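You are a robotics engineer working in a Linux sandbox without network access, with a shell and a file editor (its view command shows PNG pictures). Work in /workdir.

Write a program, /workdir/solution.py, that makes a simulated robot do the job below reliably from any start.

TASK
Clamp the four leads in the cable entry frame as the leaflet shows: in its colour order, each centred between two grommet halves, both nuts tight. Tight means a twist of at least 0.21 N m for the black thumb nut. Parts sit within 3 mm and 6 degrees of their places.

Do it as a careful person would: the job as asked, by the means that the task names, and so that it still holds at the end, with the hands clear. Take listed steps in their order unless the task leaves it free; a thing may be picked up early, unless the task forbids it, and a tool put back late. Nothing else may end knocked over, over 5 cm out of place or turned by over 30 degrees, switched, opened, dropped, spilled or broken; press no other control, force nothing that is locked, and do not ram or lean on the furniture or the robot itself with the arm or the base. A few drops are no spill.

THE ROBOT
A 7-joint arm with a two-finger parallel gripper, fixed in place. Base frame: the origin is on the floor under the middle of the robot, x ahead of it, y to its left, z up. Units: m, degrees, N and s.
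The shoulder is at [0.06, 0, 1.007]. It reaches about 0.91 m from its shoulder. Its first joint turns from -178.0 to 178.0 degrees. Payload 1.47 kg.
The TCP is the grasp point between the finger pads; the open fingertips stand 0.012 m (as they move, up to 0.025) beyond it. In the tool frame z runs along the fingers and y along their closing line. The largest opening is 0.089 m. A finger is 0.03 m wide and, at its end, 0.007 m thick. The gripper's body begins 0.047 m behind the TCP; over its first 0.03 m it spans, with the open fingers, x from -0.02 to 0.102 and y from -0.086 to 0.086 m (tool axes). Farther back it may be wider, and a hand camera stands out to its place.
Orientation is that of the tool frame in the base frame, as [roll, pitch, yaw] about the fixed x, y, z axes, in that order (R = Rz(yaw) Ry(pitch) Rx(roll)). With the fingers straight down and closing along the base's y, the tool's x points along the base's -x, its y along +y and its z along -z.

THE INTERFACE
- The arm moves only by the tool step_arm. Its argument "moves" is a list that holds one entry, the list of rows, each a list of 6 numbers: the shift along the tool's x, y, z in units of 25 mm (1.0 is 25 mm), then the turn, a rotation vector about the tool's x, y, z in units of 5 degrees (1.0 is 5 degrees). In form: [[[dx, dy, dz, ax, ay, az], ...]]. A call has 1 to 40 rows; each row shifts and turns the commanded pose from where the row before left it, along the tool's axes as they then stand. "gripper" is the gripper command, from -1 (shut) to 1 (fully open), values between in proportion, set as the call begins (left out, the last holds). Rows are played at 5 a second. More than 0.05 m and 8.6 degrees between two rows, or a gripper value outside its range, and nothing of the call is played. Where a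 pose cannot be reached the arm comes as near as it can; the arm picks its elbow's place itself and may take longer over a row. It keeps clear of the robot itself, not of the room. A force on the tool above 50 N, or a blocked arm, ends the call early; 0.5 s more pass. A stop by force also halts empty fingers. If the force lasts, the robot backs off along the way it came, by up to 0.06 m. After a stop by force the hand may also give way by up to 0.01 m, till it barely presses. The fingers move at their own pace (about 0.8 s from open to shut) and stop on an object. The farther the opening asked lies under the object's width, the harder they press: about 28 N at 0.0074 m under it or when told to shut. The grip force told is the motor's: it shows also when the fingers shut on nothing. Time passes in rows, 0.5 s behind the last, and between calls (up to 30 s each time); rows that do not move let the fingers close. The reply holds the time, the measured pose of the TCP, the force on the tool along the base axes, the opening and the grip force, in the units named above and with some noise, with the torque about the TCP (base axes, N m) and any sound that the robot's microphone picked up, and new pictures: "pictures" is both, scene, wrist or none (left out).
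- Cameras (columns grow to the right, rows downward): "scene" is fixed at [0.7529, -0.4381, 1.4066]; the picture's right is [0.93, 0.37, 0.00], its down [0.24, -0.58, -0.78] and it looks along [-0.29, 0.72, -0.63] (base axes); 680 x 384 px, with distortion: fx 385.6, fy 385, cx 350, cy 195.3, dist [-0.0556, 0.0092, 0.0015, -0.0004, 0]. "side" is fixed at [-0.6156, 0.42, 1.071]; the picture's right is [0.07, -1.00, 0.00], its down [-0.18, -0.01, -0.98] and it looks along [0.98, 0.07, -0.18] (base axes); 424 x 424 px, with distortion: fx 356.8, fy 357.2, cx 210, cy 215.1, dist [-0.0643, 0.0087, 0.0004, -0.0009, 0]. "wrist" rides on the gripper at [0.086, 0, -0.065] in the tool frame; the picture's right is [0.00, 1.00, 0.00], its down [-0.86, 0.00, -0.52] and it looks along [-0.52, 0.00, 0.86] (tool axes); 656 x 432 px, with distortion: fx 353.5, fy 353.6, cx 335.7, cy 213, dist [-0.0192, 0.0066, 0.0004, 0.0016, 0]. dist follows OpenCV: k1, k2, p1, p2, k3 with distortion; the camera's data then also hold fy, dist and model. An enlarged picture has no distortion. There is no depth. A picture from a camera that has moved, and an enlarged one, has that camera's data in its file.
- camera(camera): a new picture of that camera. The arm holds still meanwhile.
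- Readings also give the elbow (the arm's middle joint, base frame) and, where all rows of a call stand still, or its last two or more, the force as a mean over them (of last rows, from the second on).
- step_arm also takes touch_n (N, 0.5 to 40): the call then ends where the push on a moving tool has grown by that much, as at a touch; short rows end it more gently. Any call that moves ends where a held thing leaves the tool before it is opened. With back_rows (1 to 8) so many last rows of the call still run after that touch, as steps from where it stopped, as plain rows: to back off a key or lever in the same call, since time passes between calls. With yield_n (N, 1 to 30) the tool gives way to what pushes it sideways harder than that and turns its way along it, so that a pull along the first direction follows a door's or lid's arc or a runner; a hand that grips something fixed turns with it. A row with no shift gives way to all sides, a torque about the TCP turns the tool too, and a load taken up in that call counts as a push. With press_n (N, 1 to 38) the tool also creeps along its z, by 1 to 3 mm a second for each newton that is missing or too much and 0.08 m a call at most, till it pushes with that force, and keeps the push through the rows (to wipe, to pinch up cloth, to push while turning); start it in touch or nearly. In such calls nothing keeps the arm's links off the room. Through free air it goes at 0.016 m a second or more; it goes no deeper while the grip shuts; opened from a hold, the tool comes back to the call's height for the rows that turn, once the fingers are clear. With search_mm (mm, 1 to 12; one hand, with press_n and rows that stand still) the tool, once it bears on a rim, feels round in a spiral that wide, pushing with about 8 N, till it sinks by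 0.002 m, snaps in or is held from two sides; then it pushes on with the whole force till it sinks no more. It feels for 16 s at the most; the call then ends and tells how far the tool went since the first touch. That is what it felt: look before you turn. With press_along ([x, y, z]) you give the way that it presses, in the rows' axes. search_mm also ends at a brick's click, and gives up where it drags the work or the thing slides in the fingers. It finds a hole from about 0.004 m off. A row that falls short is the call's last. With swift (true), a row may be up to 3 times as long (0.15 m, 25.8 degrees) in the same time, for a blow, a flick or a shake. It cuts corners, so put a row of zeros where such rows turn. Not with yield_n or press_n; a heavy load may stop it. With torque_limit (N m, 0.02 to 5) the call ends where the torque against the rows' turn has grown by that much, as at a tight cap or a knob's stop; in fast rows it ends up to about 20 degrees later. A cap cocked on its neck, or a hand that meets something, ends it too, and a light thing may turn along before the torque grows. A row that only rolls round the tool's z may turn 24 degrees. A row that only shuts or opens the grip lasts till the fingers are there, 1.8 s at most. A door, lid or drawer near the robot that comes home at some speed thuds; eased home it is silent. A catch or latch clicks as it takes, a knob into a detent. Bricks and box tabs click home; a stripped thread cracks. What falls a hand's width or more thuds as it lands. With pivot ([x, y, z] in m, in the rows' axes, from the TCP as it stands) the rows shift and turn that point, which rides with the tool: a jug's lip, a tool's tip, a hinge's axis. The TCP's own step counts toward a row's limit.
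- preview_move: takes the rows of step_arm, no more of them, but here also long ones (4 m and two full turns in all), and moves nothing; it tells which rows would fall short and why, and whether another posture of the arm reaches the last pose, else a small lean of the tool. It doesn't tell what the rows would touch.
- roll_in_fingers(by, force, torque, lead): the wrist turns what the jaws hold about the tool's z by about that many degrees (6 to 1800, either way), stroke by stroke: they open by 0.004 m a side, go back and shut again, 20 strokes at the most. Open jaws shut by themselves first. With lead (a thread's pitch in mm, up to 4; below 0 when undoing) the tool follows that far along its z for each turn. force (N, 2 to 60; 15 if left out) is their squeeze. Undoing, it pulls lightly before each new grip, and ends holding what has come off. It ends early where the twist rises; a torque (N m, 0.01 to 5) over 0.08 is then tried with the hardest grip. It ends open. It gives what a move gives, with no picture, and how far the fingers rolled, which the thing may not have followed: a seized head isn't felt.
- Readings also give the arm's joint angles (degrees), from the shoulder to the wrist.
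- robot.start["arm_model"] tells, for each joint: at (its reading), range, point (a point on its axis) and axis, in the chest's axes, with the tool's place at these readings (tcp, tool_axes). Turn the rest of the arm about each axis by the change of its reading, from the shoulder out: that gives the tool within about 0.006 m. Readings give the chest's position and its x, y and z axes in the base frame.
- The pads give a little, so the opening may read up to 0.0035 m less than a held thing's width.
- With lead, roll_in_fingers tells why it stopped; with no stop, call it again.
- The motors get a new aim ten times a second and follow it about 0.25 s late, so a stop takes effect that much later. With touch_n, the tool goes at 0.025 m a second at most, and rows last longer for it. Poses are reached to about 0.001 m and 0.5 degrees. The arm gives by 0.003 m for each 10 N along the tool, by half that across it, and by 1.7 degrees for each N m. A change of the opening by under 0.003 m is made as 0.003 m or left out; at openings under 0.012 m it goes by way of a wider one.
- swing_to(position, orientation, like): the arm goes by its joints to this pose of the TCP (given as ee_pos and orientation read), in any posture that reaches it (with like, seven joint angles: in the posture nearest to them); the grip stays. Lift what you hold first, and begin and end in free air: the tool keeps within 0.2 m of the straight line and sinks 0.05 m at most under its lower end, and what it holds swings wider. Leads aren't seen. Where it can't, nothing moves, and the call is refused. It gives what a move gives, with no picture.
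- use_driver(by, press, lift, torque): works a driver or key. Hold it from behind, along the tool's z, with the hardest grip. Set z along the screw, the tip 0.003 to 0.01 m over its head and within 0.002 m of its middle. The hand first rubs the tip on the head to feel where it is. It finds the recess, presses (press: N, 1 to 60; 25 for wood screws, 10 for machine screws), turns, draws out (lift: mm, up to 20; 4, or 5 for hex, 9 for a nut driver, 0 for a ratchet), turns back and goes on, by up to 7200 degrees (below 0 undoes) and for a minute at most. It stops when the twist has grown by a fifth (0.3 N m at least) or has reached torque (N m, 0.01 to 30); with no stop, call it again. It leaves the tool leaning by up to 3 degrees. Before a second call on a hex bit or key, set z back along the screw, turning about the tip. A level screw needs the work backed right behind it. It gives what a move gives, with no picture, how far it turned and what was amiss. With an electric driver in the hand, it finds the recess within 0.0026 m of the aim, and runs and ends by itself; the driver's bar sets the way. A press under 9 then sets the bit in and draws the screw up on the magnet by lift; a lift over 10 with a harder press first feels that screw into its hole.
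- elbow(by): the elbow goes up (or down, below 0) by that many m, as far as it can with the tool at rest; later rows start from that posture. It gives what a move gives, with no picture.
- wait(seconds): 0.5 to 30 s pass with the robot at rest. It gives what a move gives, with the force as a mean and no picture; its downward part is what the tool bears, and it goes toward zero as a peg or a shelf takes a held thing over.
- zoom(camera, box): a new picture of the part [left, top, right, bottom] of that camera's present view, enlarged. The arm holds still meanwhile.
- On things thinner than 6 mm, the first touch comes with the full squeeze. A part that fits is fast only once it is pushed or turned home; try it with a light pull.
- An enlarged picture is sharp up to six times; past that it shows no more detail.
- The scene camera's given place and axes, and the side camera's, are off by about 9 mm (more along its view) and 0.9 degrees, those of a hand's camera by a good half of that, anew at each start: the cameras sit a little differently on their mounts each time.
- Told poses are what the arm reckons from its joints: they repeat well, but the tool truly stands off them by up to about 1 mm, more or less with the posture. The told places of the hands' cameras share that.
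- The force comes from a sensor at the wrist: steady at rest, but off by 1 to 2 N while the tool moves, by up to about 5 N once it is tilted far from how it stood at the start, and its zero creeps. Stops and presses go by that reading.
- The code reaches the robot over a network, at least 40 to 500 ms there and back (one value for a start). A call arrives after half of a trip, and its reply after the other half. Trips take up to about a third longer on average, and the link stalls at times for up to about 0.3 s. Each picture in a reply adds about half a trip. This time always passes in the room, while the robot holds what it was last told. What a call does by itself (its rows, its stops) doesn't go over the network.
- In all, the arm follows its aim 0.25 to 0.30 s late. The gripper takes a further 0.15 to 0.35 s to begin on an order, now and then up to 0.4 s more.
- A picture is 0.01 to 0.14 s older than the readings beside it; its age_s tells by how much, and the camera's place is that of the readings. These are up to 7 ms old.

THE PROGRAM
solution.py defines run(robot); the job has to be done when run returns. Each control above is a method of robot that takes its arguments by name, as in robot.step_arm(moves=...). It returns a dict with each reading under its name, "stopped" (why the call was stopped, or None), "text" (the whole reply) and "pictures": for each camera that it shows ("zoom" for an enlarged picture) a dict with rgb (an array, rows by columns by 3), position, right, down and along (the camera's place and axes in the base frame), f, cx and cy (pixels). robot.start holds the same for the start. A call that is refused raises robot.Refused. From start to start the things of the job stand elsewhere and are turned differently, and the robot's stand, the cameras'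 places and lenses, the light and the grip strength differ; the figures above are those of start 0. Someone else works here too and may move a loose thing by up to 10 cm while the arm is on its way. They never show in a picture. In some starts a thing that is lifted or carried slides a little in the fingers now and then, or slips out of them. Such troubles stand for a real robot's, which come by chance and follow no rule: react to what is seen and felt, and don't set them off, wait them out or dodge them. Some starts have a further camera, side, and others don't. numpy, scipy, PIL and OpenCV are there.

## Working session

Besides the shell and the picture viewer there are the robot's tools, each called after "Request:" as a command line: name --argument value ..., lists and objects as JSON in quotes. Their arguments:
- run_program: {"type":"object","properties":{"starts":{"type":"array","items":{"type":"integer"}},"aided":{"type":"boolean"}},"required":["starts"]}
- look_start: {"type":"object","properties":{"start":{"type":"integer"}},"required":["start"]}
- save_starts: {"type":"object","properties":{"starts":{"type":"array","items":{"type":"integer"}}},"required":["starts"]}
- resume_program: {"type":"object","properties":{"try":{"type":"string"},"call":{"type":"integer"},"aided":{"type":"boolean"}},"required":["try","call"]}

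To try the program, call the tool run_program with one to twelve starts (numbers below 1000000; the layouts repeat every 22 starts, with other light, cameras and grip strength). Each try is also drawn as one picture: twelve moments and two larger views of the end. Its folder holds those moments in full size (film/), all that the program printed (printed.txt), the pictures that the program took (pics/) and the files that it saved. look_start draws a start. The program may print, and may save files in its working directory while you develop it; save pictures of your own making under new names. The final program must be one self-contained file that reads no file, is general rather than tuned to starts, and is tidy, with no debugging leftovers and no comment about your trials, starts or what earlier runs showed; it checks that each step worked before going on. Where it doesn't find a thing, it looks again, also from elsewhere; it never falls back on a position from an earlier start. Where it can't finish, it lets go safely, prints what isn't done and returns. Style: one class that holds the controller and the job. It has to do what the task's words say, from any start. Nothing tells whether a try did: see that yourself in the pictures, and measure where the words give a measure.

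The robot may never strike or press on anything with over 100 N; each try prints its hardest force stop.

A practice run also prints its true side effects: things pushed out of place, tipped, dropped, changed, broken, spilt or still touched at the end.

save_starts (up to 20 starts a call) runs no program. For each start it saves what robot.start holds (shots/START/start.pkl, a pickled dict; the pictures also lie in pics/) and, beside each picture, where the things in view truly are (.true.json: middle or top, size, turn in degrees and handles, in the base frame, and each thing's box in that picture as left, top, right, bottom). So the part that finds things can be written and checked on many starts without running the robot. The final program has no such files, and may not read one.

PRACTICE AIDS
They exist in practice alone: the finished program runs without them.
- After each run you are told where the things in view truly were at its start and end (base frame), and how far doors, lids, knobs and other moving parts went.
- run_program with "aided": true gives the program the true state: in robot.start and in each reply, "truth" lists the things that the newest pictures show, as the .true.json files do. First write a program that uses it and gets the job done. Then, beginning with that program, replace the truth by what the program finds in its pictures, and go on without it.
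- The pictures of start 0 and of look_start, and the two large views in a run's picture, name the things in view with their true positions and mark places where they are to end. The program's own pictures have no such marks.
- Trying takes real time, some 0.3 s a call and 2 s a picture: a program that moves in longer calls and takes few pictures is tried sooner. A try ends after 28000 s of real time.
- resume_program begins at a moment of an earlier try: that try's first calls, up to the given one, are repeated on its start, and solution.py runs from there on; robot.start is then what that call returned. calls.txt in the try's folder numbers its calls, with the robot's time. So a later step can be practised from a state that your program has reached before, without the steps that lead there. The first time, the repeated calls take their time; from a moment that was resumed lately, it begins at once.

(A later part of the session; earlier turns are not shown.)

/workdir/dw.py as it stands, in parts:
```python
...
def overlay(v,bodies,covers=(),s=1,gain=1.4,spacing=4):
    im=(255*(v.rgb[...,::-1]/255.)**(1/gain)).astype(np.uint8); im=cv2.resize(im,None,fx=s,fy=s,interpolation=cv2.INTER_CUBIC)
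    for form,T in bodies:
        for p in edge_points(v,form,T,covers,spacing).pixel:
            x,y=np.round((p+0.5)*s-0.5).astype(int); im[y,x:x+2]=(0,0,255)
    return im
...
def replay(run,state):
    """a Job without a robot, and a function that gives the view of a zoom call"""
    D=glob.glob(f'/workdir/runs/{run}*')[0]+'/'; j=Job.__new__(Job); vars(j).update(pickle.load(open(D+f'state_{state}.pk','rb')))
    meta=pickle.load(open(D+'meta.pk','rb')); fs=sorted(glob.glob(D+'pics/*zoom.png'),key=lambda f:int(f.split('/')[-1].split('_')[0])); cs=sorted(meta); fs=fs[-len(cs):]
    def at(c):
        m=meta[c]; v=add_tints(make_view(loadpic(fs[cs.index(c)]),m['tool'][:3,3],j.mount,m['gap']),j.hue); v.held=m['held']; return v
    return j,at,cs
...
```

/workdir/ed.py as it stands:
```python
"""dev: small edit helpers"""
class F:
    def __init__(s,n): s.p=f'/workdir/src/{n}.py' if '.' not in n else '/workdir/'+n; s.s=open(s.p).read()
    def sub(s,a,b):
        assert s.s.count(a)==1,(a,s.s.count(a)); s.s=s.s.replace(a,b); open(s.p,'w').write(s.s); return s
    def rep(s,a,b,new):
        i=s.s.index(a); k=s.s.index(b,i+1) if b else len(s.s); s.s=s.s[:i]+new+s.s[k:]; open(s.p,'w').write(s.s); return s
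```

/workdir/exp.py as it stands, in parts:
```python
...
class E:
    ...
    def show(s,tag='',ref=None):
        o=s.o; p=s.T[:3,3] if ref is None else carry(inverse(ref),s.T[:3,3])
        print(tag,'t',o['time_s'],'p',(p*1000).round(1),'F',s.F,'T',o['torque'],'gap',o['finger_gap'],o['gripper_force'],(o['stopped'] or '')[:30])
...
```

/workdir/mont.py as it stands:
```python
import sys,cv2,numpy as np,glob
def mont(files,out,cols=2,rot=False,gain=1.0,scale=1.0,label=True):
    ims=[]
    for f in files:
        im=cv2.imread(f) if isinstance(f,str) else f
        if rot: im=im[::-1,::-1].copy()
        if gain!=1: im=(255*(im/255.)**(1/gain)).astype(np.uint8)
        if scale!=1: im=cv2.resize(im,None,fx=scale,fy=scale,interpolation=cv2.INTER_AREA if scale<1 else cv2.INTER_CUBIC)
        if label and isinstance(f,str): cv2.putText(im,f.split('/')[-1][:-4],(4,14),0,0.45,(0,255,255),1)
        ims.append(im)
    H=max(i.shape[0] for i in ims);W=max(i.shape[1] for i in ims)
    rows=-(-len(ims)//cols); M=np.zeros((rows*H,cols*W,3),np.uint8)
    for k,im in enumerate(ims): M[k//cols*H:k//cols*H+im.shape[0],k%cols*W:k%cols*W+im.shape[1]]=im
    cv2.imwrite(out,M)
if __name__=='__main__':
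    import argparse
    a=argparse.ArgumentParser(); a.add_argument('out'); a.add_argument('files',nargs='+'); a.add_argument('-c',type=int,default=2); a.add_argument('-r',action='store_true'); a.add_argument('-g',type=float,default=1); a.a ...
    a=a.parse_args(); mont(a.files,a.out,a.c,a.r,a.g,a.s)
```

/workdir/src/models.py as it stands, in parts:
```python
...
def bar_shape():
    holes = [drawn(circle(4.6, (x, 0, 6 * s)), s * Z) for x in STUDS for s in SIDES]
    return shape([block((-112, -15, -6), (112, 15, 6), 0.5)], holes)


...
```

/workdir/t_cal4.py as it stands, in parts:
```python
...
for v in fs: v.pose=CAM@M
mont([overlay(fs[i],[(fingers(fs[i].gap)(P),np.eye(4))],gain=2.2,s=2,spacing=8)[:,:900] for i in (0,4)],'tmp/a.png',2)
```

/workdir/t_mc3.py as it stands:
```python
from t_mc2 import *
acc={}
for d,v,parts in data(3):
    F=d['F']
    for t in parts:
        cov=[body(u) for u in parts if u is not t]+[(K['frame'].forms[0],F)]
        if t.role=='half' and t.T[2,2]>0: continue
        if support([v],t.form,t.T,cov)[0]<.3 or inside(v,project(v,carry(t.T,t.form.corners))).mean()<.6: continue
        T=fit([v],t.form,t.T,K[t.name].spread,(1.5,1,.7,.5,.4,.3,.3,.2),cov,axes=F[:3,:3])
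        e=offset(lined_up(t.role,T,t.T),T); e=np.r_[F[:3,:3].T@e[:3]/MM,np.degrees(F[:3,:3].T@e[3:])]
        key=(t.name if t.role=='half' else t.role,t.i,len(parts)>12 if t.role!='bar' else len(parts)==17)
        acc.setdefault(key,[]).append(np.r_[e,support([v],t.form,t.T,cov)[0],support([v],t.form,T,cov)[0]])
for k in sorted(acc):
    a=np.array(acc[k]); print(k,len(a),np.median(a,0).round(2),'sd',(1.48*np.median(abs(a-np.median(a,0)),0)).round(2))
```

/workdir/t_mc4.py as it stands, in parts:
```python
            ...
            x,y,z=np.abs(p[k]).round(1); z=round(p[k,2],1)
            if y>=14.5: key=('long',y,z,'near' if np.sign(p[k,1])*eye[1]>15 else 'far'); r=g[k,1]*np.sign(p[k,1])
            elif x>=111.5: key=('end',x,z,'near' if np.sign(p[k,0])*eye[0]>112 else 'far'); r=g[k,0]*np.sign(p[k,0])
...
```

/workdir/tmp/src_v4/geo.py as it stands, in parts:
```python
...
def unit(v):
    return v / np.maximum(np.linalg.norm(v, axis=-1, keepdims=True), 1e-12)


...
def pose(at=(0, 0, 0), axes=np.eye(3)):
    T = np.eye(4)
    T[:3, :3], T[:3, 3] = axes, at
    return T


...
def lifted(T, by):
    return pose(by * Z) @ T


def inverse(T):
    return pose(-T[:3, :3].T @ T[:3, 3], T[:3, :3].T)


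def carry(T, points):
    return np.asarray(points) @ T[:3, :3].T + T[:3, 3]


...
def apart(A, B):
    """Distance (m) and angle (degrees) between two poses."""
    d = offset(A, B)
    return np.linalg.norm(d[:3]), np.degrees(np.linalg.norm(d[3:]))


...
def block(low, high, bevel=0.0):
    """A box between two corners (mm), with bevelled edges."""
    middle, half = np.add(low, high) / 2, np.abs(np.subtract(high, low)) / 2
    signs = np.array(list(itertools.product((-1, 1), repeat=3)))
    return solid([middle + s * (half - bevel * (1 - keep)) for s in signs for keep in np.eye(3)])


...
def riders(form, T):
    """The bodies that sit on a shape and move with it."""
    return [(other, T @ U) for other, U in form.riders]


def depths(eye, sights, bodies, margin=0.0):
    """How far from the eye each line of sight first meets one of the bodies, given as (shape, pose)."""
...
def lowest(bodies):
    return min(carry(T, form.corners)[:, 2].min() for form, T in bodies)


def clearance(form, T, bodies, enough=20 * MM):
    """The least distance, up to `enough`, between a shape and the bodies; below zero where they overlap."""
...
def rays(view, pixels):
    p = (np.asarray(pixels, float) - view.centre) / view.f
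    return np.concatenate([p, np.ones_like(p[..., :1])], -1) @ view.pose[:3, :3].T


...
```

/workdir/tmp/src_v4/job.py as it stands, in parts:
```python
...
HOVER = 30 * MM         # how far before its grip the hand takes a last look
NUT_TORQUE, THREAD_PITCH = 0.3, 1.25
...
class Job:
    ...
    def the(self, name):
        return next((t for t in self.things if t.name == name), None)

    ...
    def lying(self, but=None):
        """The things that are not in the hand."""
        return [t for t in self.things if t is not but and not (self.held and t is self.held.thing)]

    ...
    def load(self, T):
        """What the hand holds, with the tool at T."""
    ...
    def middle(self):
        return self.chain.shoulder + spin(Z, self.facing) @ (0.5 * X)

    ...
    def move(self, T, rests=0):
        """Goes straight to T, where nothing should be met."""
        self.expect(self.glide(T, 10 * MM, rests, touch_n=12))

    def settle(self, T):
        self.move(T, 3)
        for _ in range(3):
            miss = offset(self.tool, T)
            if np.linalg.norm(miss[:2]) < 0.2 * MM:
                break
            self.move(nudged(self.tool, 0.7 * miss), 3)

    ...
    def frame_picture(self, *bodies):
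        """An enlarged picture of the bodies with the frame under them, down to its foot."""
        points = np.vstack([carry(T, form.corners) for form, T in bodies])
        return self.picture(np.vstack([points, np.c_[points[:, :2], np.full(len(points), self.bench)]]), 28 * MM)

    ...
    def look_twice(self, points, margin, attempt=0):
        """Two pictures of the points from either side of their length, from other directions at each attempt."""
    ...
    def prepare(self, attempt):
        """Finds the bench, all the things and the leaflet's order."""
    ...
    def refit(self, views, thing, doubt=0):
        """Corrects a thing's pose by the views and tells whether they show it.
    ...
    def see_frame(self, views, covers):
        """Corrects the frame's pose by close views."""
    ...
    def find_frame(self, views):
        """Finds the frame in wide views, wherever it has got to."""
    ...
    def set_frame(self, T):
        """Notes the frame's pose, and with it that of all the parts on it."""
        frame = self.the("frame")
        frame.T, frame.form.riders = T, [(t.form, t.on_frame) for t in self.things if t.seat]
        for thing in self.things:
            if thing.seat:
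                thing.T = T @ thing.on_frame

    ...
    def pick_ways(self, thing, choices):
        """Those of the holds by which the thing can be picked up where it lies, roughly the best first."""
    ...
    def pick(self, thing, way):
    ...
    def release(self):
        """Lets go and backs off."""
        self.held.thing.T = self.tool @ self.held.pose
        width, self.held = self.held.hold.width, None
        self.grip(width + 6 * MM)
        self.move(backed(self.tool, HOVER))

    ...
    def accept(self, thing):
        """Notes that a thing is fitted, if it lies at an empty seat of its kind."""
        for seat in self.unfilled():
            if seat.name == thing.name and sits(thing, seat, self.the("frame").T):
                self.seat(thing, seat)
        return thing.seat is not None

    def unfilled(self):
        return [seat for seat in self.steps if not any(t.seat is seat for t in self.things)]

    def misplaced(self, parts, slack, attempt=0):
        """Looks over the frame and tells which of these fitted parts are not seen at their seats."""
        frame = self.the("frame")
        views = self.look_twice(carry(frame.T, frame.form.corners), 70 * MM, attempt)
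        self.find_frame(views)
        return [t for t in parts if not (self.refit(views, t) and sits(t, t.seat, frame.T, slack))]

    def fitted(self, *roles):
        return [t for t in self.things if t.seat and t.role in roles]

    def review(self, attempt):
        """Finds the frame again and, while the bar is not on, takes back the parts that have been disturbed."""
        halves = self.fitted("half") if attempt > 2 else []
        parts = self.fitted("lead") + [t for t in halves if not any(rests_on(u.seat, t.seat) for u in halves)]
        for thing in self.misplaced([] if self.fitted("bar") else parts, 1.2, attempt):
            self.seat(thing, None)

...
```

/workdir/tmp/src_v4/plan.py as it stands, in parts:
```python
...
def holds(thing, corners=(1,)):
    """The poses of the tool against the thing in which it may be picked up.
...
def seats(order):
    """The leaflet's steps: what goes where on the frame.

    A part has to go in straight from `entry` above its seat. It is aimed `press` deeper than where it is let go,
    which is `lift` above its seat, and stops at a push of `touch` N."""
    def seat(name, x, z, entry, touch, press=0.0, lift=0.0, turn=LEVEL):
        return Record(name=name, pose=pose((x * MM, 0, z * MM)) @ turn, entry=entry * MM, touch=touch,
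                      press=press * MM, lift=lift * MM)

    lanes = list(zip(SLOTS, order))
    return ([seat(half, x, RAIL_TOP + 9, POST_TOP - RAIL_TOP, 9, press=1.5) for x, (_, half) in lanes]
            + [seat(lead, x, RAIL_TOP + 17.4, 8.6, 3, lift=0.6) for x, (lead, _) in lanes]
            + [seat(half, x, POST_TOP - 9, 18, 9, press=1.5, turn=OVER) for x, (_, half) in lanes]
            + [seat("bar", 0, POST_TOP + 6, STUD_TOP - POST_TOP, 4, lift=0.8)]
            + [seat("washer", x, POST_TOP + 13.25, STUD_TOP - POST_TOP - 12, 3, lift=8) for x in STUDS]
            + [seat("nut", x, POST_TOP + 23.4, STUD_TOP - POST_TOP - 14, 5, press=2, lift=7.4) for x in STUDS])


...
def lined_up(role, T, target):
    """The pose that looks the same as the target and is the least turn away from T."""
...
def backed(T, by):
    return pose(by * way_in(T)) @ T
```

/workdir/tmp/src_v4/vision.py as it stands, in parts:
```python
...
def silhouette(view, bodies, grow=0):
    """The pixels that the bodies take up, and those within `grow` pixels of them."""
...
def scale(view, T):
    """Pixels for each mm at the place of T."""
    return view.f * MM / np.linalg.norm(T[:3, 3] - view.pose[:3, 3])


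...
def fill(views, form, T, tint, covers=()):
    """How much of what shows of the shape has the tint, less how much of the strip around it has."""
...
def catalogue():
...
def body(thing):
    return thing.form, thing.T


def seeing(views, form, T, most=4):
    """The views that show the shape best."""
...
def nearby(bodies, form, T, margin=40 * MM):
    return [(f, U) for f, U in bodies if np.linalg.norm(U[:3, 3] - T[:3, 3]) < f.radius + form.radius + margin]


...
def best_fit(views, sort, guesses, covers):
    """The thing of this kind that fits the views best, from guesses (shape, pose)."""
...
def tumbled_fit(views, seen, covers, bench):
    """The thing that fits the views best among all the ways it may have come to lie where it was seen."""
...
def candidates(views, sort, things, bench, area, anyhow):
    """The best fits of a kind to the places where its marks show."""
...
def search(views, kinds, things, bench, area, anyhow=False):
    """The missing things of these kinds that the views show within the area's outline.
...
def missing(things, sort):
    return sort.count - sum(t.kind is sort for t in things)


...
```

View /workdir/tmp/b1.png

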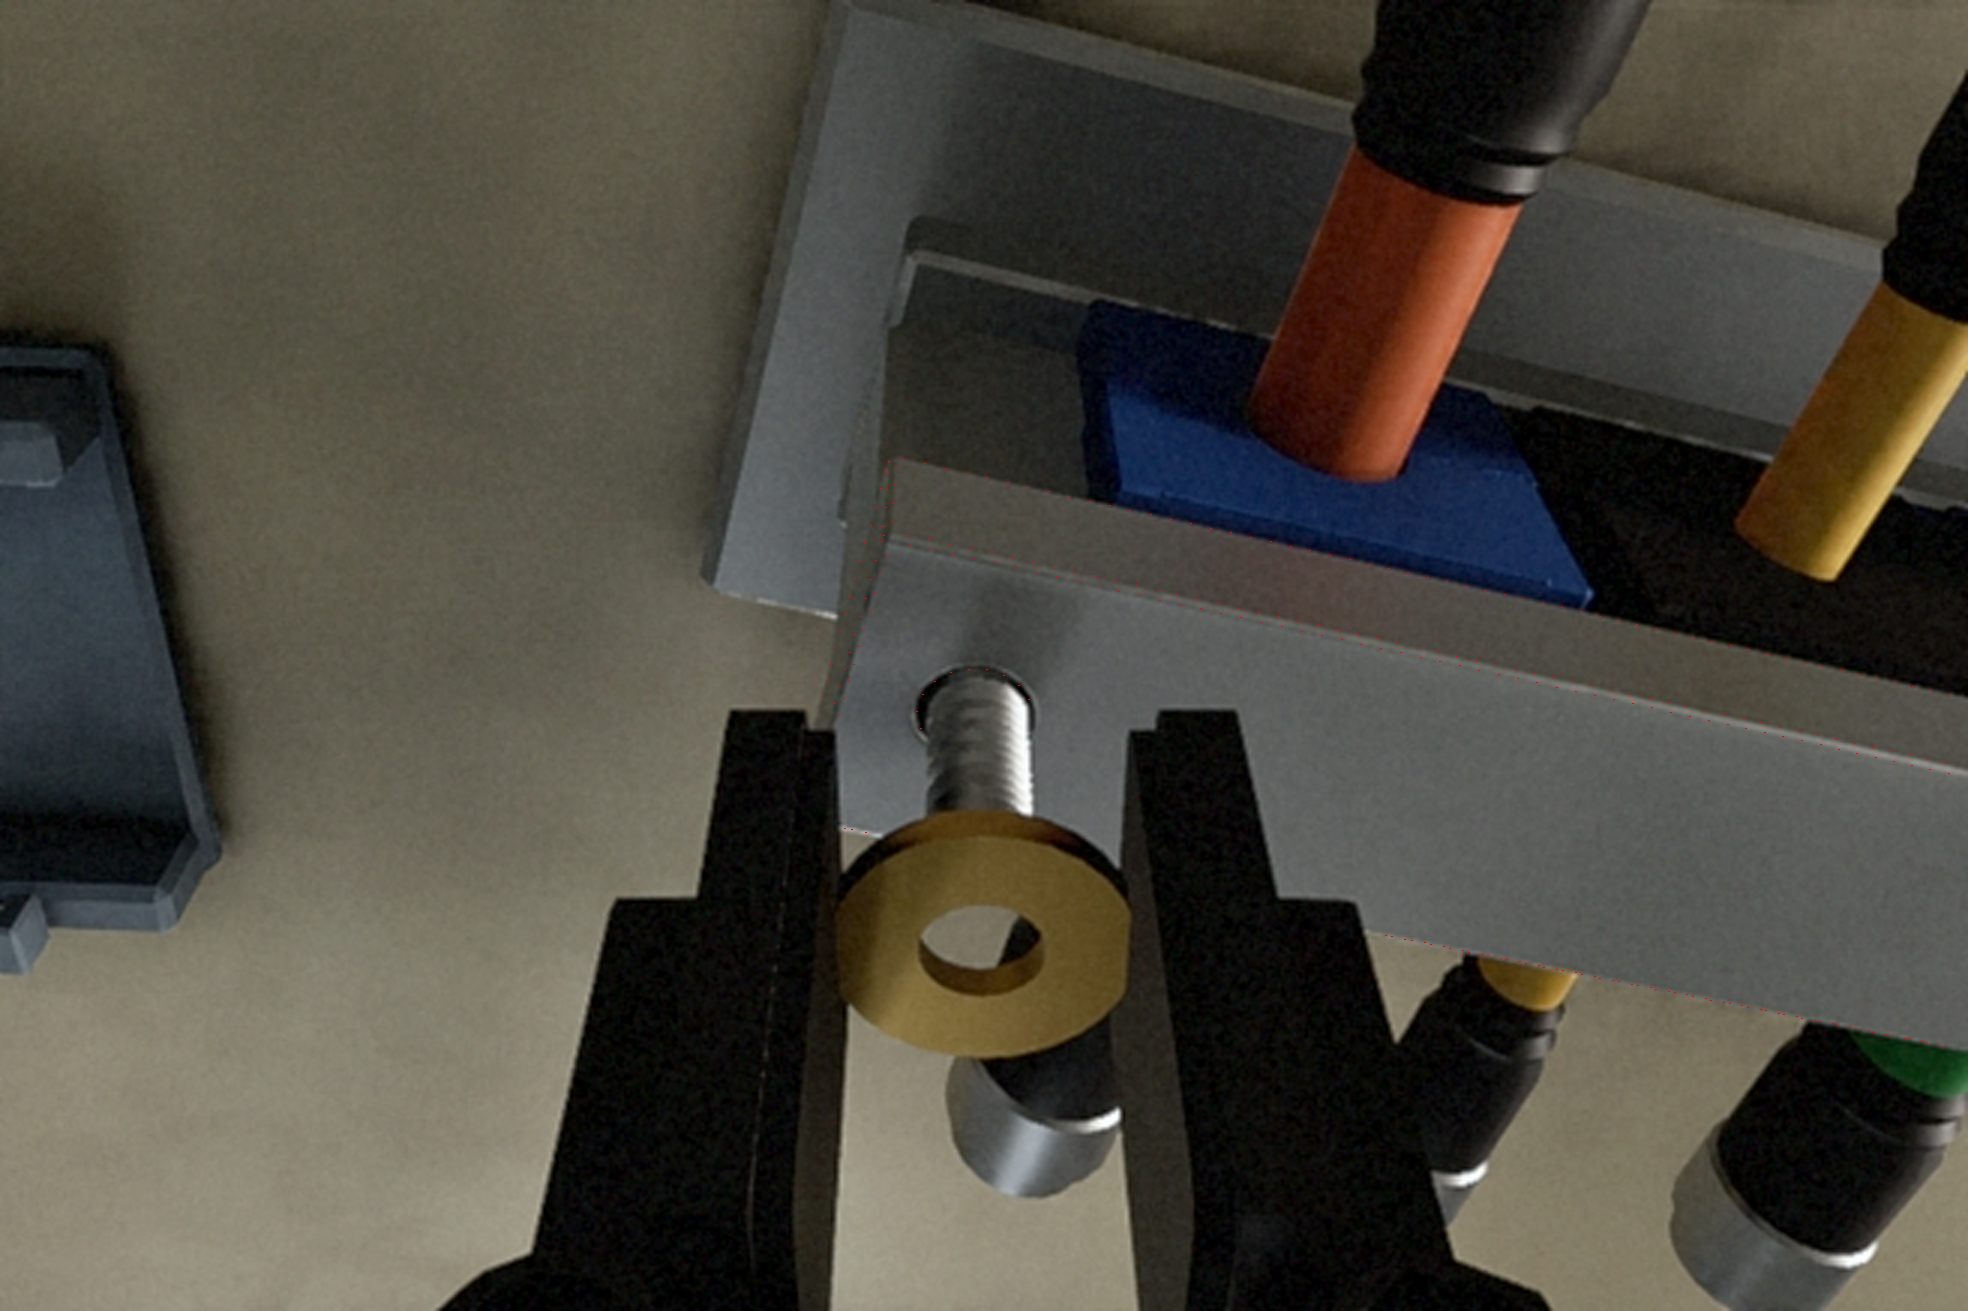

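```bash
cd /workdir && python3 - <<'E'
from ed import F
F('models').sub('block((-112, -15, -6), (112, 15, 6), 0.5)','block((-111.85, -14.9, -5.85), (111.85, 14.9, 5.85))').sub('(x, 0, 6 * s)), s * Z','(x, 0, 5.9 * s)), s * Z')
F('plan').sub('RAIL_TOP + 17.4, 8.6, 3, lift=0.6','RAIL_TOP + 17, 9, 3, lift=0.8')
F('t_mc4.py').sub('if y>=14.5','if y>=14.4')
E
./py t_mc4.py | sed 's/np.float64//g' & sed -i 's/for d,v,parts in data(3)/for d,v,parts in data(1)/; s/        if t.role==.half. and t.T\[2,2\]>0: continue/        if t.role!="bar": continue/' t_mc3.py; ./py t_mc3.py; wait
```

```text
('bar', 0, False) 28 [ 0.04  0.44  0.26 -0.06  0.08  0.04  0.61  0.74] sd [0.55 0.43 1.04 3.2  0.65 0.11 0.09 0.02]
('bar', 0, True) 12 [ 0.68  0.04 -0.55 -0.07  1.06 -0.04  0.64  0.71] sd [0.32 0.73 1.31 0.64 1.1  0.27 0.02 0.02]
('end', (111.8), (-5.9), 'near') 2782 d 0.06 sure 0.65
('end', (111.8), (-5.8), 'near') 1121 d 0.06 sure 0.65
('end', (111.8), (5.8), 'far') 350 d 0.01 sure 0.75
('end', (111.8), (5.8), 'near') 787 d -0.06 sure 0.70
('end', (111.8), (5.9), 'far') 1324 d 0.02 sure 0.74
('end', (111.8), (5.9), 'near') 2403 d -0.05 sure 0.70
('end', (111.9), (-5.9), 'near') 1303 d 0.08 sure 0.62
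('end', (111.9), (-5.8), 'near') 450 d 0.05 sure 0.67
('end', (111.9), (5.8), 'far') 172 d 0.07 sure 0.75
('end', (111.9), (5.8), 'near') 327 d -0.08 sure 0.69
('end', (111.9), (5.9), 'far') 754 d -0.00 sure 0.75
('end', (111.9), (5.9), 'near') 975 d -0.08 sure 0.68
('hole', 0, (5.9), '') 1010 d -0.02 sure 0.75
('long', (14.9), (-5.9), 'near') 6198 d -0.02 sure 0.70
('long', (14.9), (-5.8), 'near') 2234 d -0.03 sure 0.70
('long', (14.9), (5.8), 'far') 8465 d -0.02 sure 0.76
('long', (14.9), (5.8), 'near') 7199 d -0.01 sure 0.74
('long', (14.9), (5.9), 'far') 31806 d -0.00 sure 0.76
('long', (14.9), (5.9), 'near') 25557 d -0.00 sure 0.75
```

```bash
cd /workdir && for s in 98 104; do echo == $s; grep -E '!|SEAT|refit . bar' runs/043_start$s/log.txt | awk '/SEAT 11/{p=1} p' | cut -c1-170 | head -32; done
```

```text
== 98
c476 t679 SEAT 11 black half -0.72 0.08 -0.13 0.01 0.17 0.07
c489 t695 refit 2 bar r69 a21 z20.1 t0 g1.63 d -0.04 -0.61 -0.54 -2.73 2.46 0.07
c515 t736 refit 1 bar r49 a54 z65.4 t3 g1.47 d 0.60 0.37 3.10 -2.15 -2.51 -0.26
c522 t744 refit 2 bar r49 a55 z66.9 t4 g1.34 d -4.01 -3.06 1.51 0.06 -0.46 0.07
c535 t763 !load bar 6.80 0.17 2.87 -0.36 -0.56 -0.07 s0.69 w0.54 gap 30.0
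c548 t781 refit 1 bar r49 a54 z64.1 t1 g1.51 d 0.54 0.69 2.04 1.14 -0.13 0.07
c555 t789 !refit 2 bar r49 a54 z65.1 t1 g1.20 d -0.09 0.51 0.99 -1.76 -1.18 0.02
c581 t827 refit 1 bar r49 a54 z66.0 t4 g1.47 d 0.90 0.70 3.66 -2.59 -2.43 -0.08
c581 t827 !recover 4
c597 t849 !TROUBLE see_frame the frame is not where it was
c597 t849 !recover 5
c612 t872 !TROUBLE see_frame the frame is not where it was
c612 t872 !recover 6
c627 t891 !TROUBLE see_frame the frame is not where it was
c627 t891 !recover 7
c630 t896 !survey 7
c663 t933 !found ['bar r73 a54 z16.0 t53 g1.63'] missing ['black half']
c669 t959 !refit failed 2 blue half r47 a55 z47.2 t180 g0.50 d 0.00 0.00 0.00 0.00 0.00 0.00
c669 t959 !refit failed 2 blue half r57 a54 z47.5 t180 g0.53 d 0.00 0.00 0.00 0.00 0.00 0.00
c669 t959 !refit failed 2 black half r52 a54 z47.3 t180 g0.46 d 0.00 0.00 0.00 0.00 0.00 0.00
c675 t971 !TROUBLE see_frame the frame is not where it was
c675 t971 !recover 8
c678 t975 !look_around 8
c684 t981 !found [] missing ['black half']
c684 t981 !survey 8
c711 t1014 !found ['bar r73 a54 z13.9 t49 g1.65', 'washer r63 a19 z15.7 t4 g1.40', 'blue half r91 a87 z82.1 t26 g1.17'] missing ['blue half', 'black half']
c717 t1051 !refit failed 2 orange lead r57 a54 z38.0 t0 g1.14 d 0.00 0.00 0.00 0.00 0.00 0.00
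c717 t1051 !refit 2 green lead r47 a55 z35.8 t0 g1.17 d -0.62 0.26 -2.09 -0.17 -0.22 0.35
c717 t1051 !refit 2 yellow lead r52 a54 z36.1 t0 g1.17 d 0.76 -0.64 -1.83 -0.18 -0.23 -0.00
c717 t1051 !refit failed 2 blue half r57 a54 z29.6 t0 g0.57 d 0.00 0.00 0.00 0.00 0.00 0.00
c717 t1051 !refit failed 2 blue half r47 a55 z29.5 t0 g0.51 d 0.00 0.00 0.00 0.00 0.00 0.00
c717 t1051 !refit failed 2 black half r52 a54 z29.5 t0 g0.48 d 0.00 0.00 0.00 0.00 0.00 0.00
== 104
c584 t821 SEAT 11 black half 0.95 0.21 0.08 -0.02 -0.39 -0.01
c597 t841 refit 2 bar r78 a19 z6.0 t1 g1.64 d -0.14 -0.69 0.34 -4.66 3.43 -0.06
c597 t841 !plan bar 0.3s lean 24/24 extra 12 cost 77 pinch 0 at [31.8  0.   2.3]
c623 t883 !refit failed 1 bar r51 a45 z62.1 t0 g1.14 d 0.00 0.00 0.00 0.00 0.00 0.00
c630 t892 !refit failed 2 bar r51 a45 z62.1 t0 g1.18 d 0.00 0.00 0.00 0.00 0.00 0.00
c630 t892 !look_around 3
c636 t899 !found [] missing ['bar']
c636 t899 !TROUBLE inspect the bar is not where it was
c636 t899 !recover 3
c639 t911 !look_around 3
c645 t916 !found [] missing ['bar']
c645 t916 !survey 3
c678 t951 !found ['bar r75 a53 z15.6 t46 g1.55'] missing []
c684 t971 !refit failed 2 blue half r44 a47 z46.9 t180 g0.45 d 0.00 0.00 0.00 0.00 0.00 0.00
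c684 t971 !refit failed 2 blue half r53 a45 z47.0 t180 g0.44 d 0.00 0.00 0.00 0.00 0.00 0.00
c684 t971 !refit failed 2 black half r58 a44 z47.0 t180 g0.41 d 0.00 0.00 0.00 0.00 0.00 0.00
c684 t971 !refit failed 2 black half r49 a46 z46.9 t180 g0.44 d 0.00 0.00 0.00 0.00 0.00 0.00
c690 t981 !TROUBLE see_frame the frame is not where it was
c690 t981 !recover 4
c705 t1004 !TROUBLE see_frame the frame is not where it was
c705 t1004 !recover 5
c720 t1023 !TROUBLE see_frame the frame is not where it was
c720 t1023 !recover 6
c729 t1034 !TROUBLE find_frame the frame is not to be seen
c729 t1034 !recover 7
c732 t1038 !survey 7
c765 t1073 !found ['bar r76 a56 z14.1 t49 g1.58'] missing ['blue half', 'black half']
c771 t1110 !refit failed 2 orange lead r44 a47 z37.9 t0 g1.05 d 0.00 0.00 0.00 0.00 0.00 0.00
c771 t1110 !refit failed 2 green lead r53 a45 z38.1 t0 g1.05 d 0.00 0.00 0.00 0.00 0.00 0.00
c771 t1110 !refit failed 2 yellow lead r48 a46 z38.0 t0 g1.06 d 0.00 0.00 0.00 0.00 0.00 0.00
c771 t1110 !survey 0
c798 t1144 !found ['bar r77 a60 z14.3 t47 g1.60'] missing ['blue half', 'black half', 'orange lead', 'yellow lead', 'green lead']
```

```bash
cd /workdir && cat > t_a.py <<'E'
from dw import *
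j,at,cs=replay('043_start98',sorted(int(f.split('_')[-1][:-3]) for f in glob.glob('runs/043_start98/state_*'))[-1]); meta=pickle.load(open('runs/043_start98/meta.pk','rb')); K=catalogue()
c=[c for c in cs if c>663][0]
th=[Record(name=n,role=K[n].role,form=K[n].forms[i],T=T,seat=s) for n,i,T,s in meta[c]['things']]
bar=[t for t in th if t.name=='bar'][0]; L=[t for t in th if t.name=='leaflet'][0]
print((inverse(L.T)@bar.T))
vs=[at(c) for c in cs if 630<c<=663]
v=seeing(vs,*body(bar))
ims=[overlay(x,[body(bar),body(L)],gain=1.4) for x in v[:2]]+[overlay(at(c),[],gain=1.4) for c in (515,522)]
sc=[cv2.resize(cv2.imread(f),(656,432)) for f in (sorted(glob.glob('runs/043_start98/film/*'))[0],'start0/pics/000_side.png')]
cv2.imwrite('tmp/a.png',np.vstack([np.hstack(ims[:2]),np.hstack(ims[2:]),np.hstack(sc)]))
E
./py t_a.py
```

```text
[[-0.9999 -0.0066  0.011  -0.0102]
 [-0.0047 -0.6065 -0.7951  0.0121]
 [ 0.0119 -0.7951  0.6064  0.0114]
 [ 0.      0.      0.      1.    ]]
```

View /workdir/tmp/a.png

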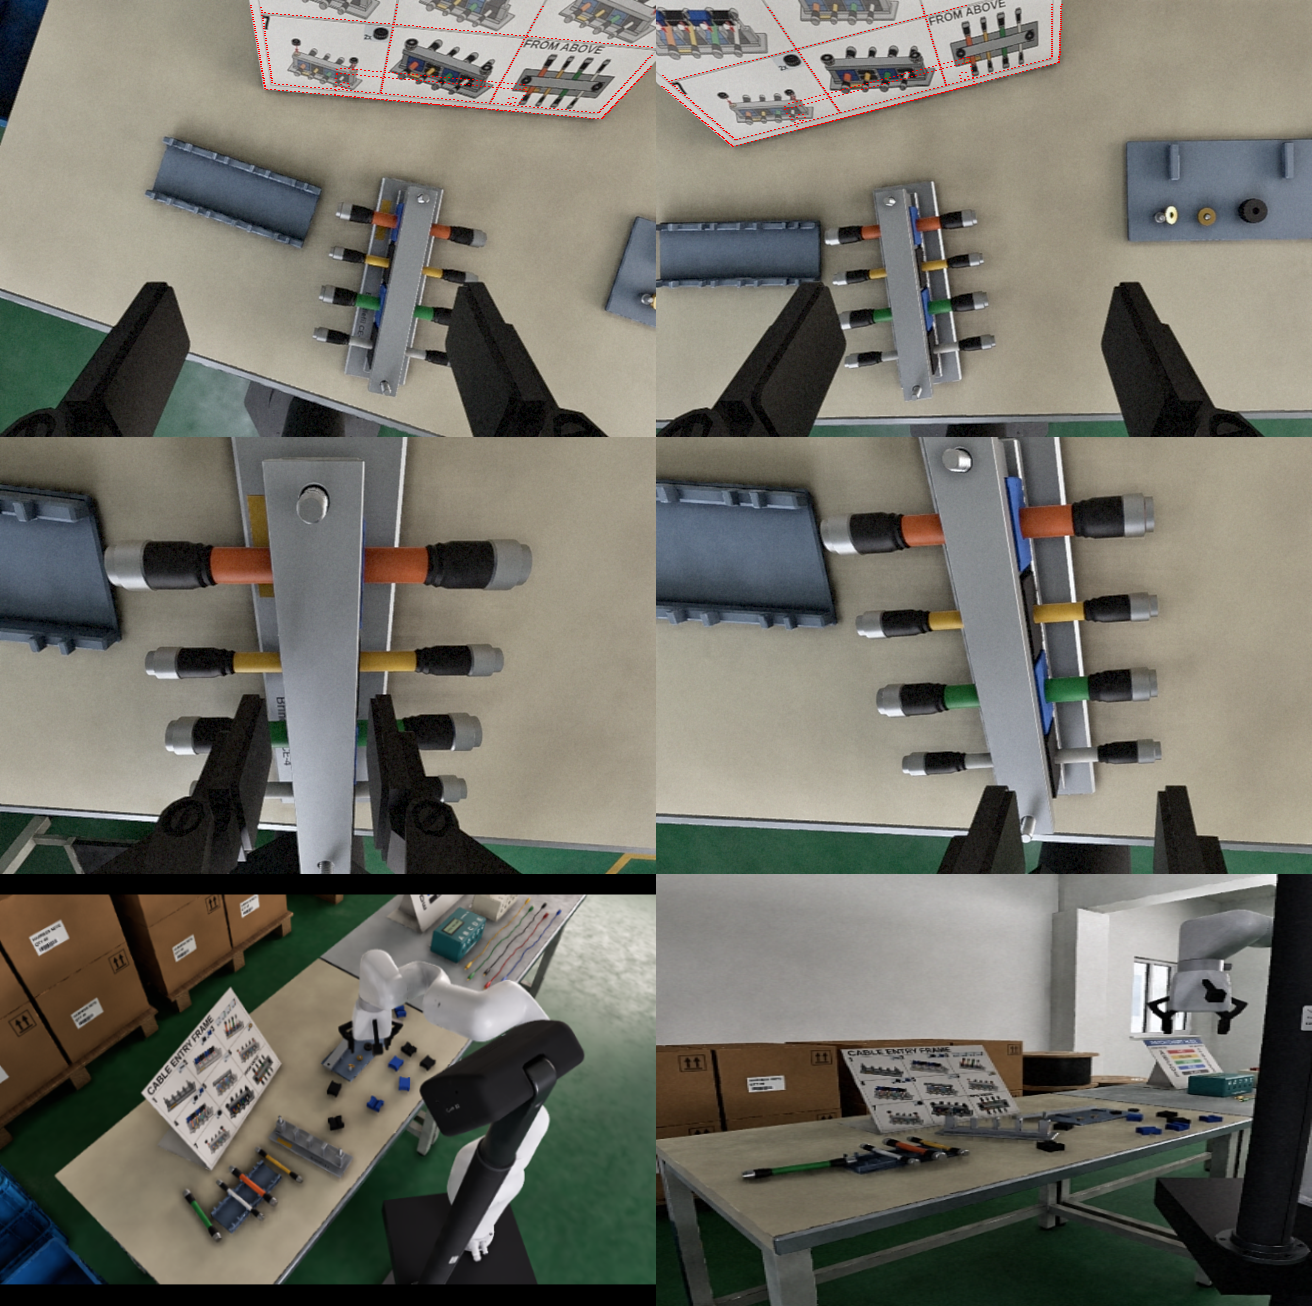

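```bash
cd /workdir && python3 - <<'E'
from ed import F
v=F('vision')
v.rep('def fill(views','def plan_view','''def fill(views, form, T, tint, covers=()):
    """How much of what shows of the shape has the tint, less how much of the strip around it has.

    Where most of either is covered, the little that shows counts for less."""
    totals = np.zeros((2, 3))
    for view in views:
        others, eye = [*covers, *view.covers, *riders(form, T)], view.pose[:3, 3]
        within = np.argwhere(silhouette(view, [(form, T)]))
        stride = 1 + len(within) // 400
        sights = unit(rays(view, within[::stride, ::-1]))
        shown = within[::stride][depths(eye, sights, [(form, T)]) < depths(eye, sights, others, 0.3 * MM)]
        strip = silhouette(view, [(form, T)], 2 + 3 * scale(view, T)) & ~silhouette(view, [(form, T)], 1)
        bare = strip & ~silhouette(view, others, 1)
        totals += [(stride * view.tints[tint][tuple(shown.T)].sum(), stride * len(shown), 0.35 * len(within)),
                   (view.tints[tint][bare].sum(), bare.sum(), 0.6 * strip.sum())]
    share = totals[:, 0] / (totals[:, 1:].max(1) + 10)
    return share[0] - 0.7 * share[1]


''')
v.sub('''def candidates(views, sort, things, bench, area, anyhow):
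    """The best fits of a kind to the places where its marks show."""''','''def candidates(views, sort, things, bench, area, anyhow, hints):
    """The best fits of a kind to the places where its marks show, and to the hinted poses."""''')
v.sub('''            for T in places[:most]]
    if tumbled:
        return [tumbled_fit(views, t, covers, bench) for t in sorted(fits, key=lambda t: -t.grade)[:wanted + 2]]
    return fits
''','''            for T in places[:most]]
    fits += [best_fit(views, sort, [(form, T) for form in sort.forms], covers) for name, T in hints if name == sort.name]
    if not tumbled:
        return fits
    fits = [tumbled_fit(views, t, covers, bench) for t in sorted(fits, key=lambda t: -t.grade)[:wanted + 2]]
    under = [body(t) for t in things if t.role != "leaflet"]
    return [t for t in fits if min(lowest([body(t)]) - bench, clearance(*body(t), under)) < 8 * MM]
''')
v.sub('def search(views, kinds, things, bench, area, anyhow=False):','def search(views, kinds, things, bench, area, anyhow=False, hints=()):')
v.sub('''    found = [t for sort in kinds if missing(things, sort) for t in candidates(views, sort, things, bench, area, anyhow)]''','''    found = [thing for sort in kinds if missing(things, sort)
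             for thing in candidates(views, sort, things, bench, area, anyhow, hints)]''')

p=F('plan')
p.rep('def seats(order)','def rests_on','''def seats(order):
    """The leaflet's steps: what goes where on the frame.

    A part has to go in straight from `entry` above its seat. It is aimed `press` deeper than where it is let go,
    which is `lift` above its seat, and stops at a push of `touch` N. It can slide at its seat by `play`, and counts
    as sitting there when it is seen within the `leeway` (mm and degrees)."""
    def seat(name, x, z, entry, touch, press=0.0, lift=0.0, turn=LEVEL, play=(0, 0, 0), leeway=(2.5, 4.5)):
        return Record(name=name, pose=pose((x * MM, 0, z * MM)) @ turn, entry=entry * MM, touch=touch,
                      press=press * MM, lift=lift * MM, play=np.multiply(play, MM), leeway=np.multiply(leeway, (MM, 1)))

    lanes, stud = list(zip(SLOTS, order)), STUD_TOP - POST_TOP
    return ([seat(half, x, RAIL_TOP + 9, POST_TOP - RAIL_TOP, 9, press=1.5) for x, (_, half) in lanes]
            + [seat(lead, x, RAIL_TOP + 17, 9, 3, lift=0.8, play=(0, 25, 0)) for x, (lead, _) in lanes]
            + [seat(half, x, POST_TOP - 9, 18, 9, press=1.5, turn=OVER) for x, (_, half) in lanes]
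            + [seat("bar", 0, POST_TOP + 6, stud, 4, lift=0.8, leeway=(3.5, 12))]
            + [seat("washer", x, POST_TOP + 13.25, stud - 12, 3, lift=8, leeway=(2.5, 8)) for x in STUDS]
            + [seat("nut", x, POST_TOP + 23.4, stud - 14, 5, press=2, lift=7.4, play=(0, 0, 7.4), leeway=(2.5, 8))
               for x in STUDS])


''')
p.rep('def sits(thing','def arm_clearance','''def seated(thing, seat, frame):
    """The pose against the frame that a thing has at this seat, slid as near to where it is seen as it can be."""
    seen = inverse(frame) @ thing.T
    return lined_up(thing.role, seen, pose(np.clip((seen - seat.pose)[:3, 3], -seat.play, seat.play)) @ seat.pose)


def sits(thing, seat, frame, slack=1):
    return np.all(apart(frame @ seated(thing, seat, frame), thing.T) < slack * seat.leeway)


''')

j=F('job')
j.sub("self.reviewed, self.tightened = False, 0","self.reviewed, self.tightened = None, 0")
j.sub('''        for roles in groups:
            kinds = [sort for sort in self.kinds.values() if sort.role in roles and missing(self.things, sort)]
            self.things += search(views, kinds, self.lying(), self.bench, area, anyhow)
''','''        hints = [(seat.name, lifted(self.the("frame").T @ seat.pose, share * seat.entry))
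                 for seat in self.unfilled()[:1] for share in (0, 0.5, 1)]
        for roles in groups:
            kinds = [sort for sort in self.kinds.values() if sort.role in roles and missing(self.things, sort)]
            self.things += search(views, kinds, self.lying(), self.bench, area, anyhow, hints)
''')
j.sub('''    def forget(self, thing):''','''    def strays(self):
        """The loose parts that lie near the frame and may hide some of it."""
        return nearby([body(t) for t in self.lying() if t.role in PARTS and not t.seat], *body(self.the("frame")), 0)

    def covered(self, thing):
        """Whether another part lies over the thing."""
        above = [body(t) for t in self.lying(but=thing) if t.role in PARTS and t.T[2, 3] > thing.T[2, 3] + 4 * MM]
        return any(clearance(thing.form, lifted(thing.T, by * MM), above) < -1.5 * MM for by in range(8, 60, 8))

    def forget(self, thing):''')
j.sub('''                    self.see_frame(views, [body(thing)])
                elif''','''                    self.see_frame(views)
                elif''')
j.sub('''    def see_frame(self, views, covers):
        """Corrects the frame's pose by close views."""
        frame = self.the("frame")
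''','''    def see_frame(self, views):
        """Corrects the frame's pose by close views."""
        frame, covers = self.the("frame"), self.strays()
''')
j.sub("best_fit(views, frame.kind, [body(frame)], [])","best_fit(views, frame.kind, [body(frame)], self.strays())")
j.sub('''        above = [body(t) for t in self.things if t.role in PARTS and t.T[2, 3] > thing.T[2, 3] + 4 * MM]
        if any(clearance(thing.form, lifted(thing.T, by * MM), above) < -1.5 * MM for by in range(8, 60, 8)):
            return
''','')
j.sub('''"""Those of the holds by which the thing can be picked up where it lies, roughly the best first."""''','''"""Those of the holds by which the thing can be gripped where it lies, roughly the best first."""''')
j.sub('''        best = None
        for way in self.pick_ways(thing, choices):''','''        best = None
        for way in () if self.covered(thing) else self.pick_ways(thing, choices):''')
j.sub('''    def pick(self, thing, way):
        hold = way.hold
''','''    def pick(self, thing, way):
        self.take_hold(thing, way)
        self.move(backed(self.tool, HOVER))

    def take_hold(self, thing, way):
        hold = way.hold
''')
j.sub('''pose=inverse(hold.pose @ pose(short)))
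        self.move(backed(self.tool, HOVER))
''','''pose=inverse(hold.pose @ pose(short)))
''')
j.sub('''            self.see_frame([view], self.load(view.tool))
''','''            view.covers += self.load(view.tool)
            self.see_frame([view])
''')
j.sub("self.see_frame([self.frame_picture(body(nut))], [])","self.see_frame([self.frame_picture(body(nut))])")
j.rep('    def seat(self, thing, seat):','    def choose','''    def seat(self, thing, seat):
        """Notes that a thing sits at this seat, which then tells its pose, or at none."""
        frame = self.the("frame").T
        thing.seat = seat
        if seat:
            thing.on_frame = seated(thing, seat, frame)
        self.set_frame(frame)

''')
j.rep('''        view = self.frame_picture(body(thing))
        self.see_frame([view], [body(thing)])''','    def accept','''        self.confirm(thing)

    def centre(self, lead):
        """Slides a fitted lead along its groove to the middle."""
        shift = self.the("frame").T[:3, 1] * -lead.on_frame[1, 3]
        way = next(self.pick_ways(lead, [hold for hold in holds(lead) if hold.fits]), None)
        if not way:
            raise RuntimeError(f"no way to centre the {lead.name}")
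        self.take_hold(lead, way)
        self.seat(lead, None)
        self.settle(pose(shift) @ self.tool)
        self.release()
        self.confirm(lead)

    def confirm(self, thing):
        """Looks whether the thing that has just been let go is at its seat."""
        view = self.frame_picture(body(thing))
        self.see_frame([view])
        if self.refit([view], thing):
            self.accept(thing)

''')
j.rep('    def misplaced(self','    def fitted','''    def misplaced(self, parts, slack, attempt=0):
        """Looks over the frame and gives, one by one, those of these fitted parts that are not seen at their seats."""
        frame = self.the("frame")
        views = self.look_twice(carry(frame.T, frame.form.corners), 70 * MM, attempt)
        self.find_frame(views)
        for thing in parts:
            if self.refit(views, thing) and sits(thing, thing.seat, frame.T, slack):
                self.seat(thing, thing.seat)
            else:
                yield thing

''')
j.rep('    def review(self','    def recover','''    def review(self, attempt):
        """Finds the frame and the leads again and, while the bar is not on, takes back what has been disturbed."""
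        parts = self.fitted("lead") + [t for t in self.fitted("half") if attempt > 2 and not self.covered(t)]
        for thing in self.misplaced(parts, 1.2, attempt):
            self.seat(thing, thing.seat if self.fitted("bar") else None)

''')
j.rep('''        if not self.steps:
            self.prepare(attempt)''','''        elif seats_left:
            self.fill_seat''','''        crept = [t for t in self.fitted("lead") if abs(t.on_frame[1, 3]) > CENTRED * (1 + attempt / 5)]
        if not self.steps:
            self.prepare(attempt)
        elif crept and not self.tightened:
            self.centre(crept[0])
        elif (not seats_left or seats_left[0].name == "bar") and self.reviewed != len(seats_left):
            self.review(attempt)
            self.reviewed = len(seats_left)
''')
j.sub('''NUT_TORQUE, THREAD''','''CENTRED = 1.1 * MM      # how far a lead may be off along its groove
NUT_TORQUE, THREAD''')
E
grep -n "pick_ways" src/job.py
```

```text
424:    def pick_ways(self, thing, choices):
448:        for way in () if self.covered(thing) else self.pick_ways(thing, choices):
578:        return any(self.pick_ways(thing, choices)) and any(self.shift(thing, choices, targets)
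729:        way = next(self.pick_ways(lead, [hold for hold in holds(lead) if hold.fits]), None)
```

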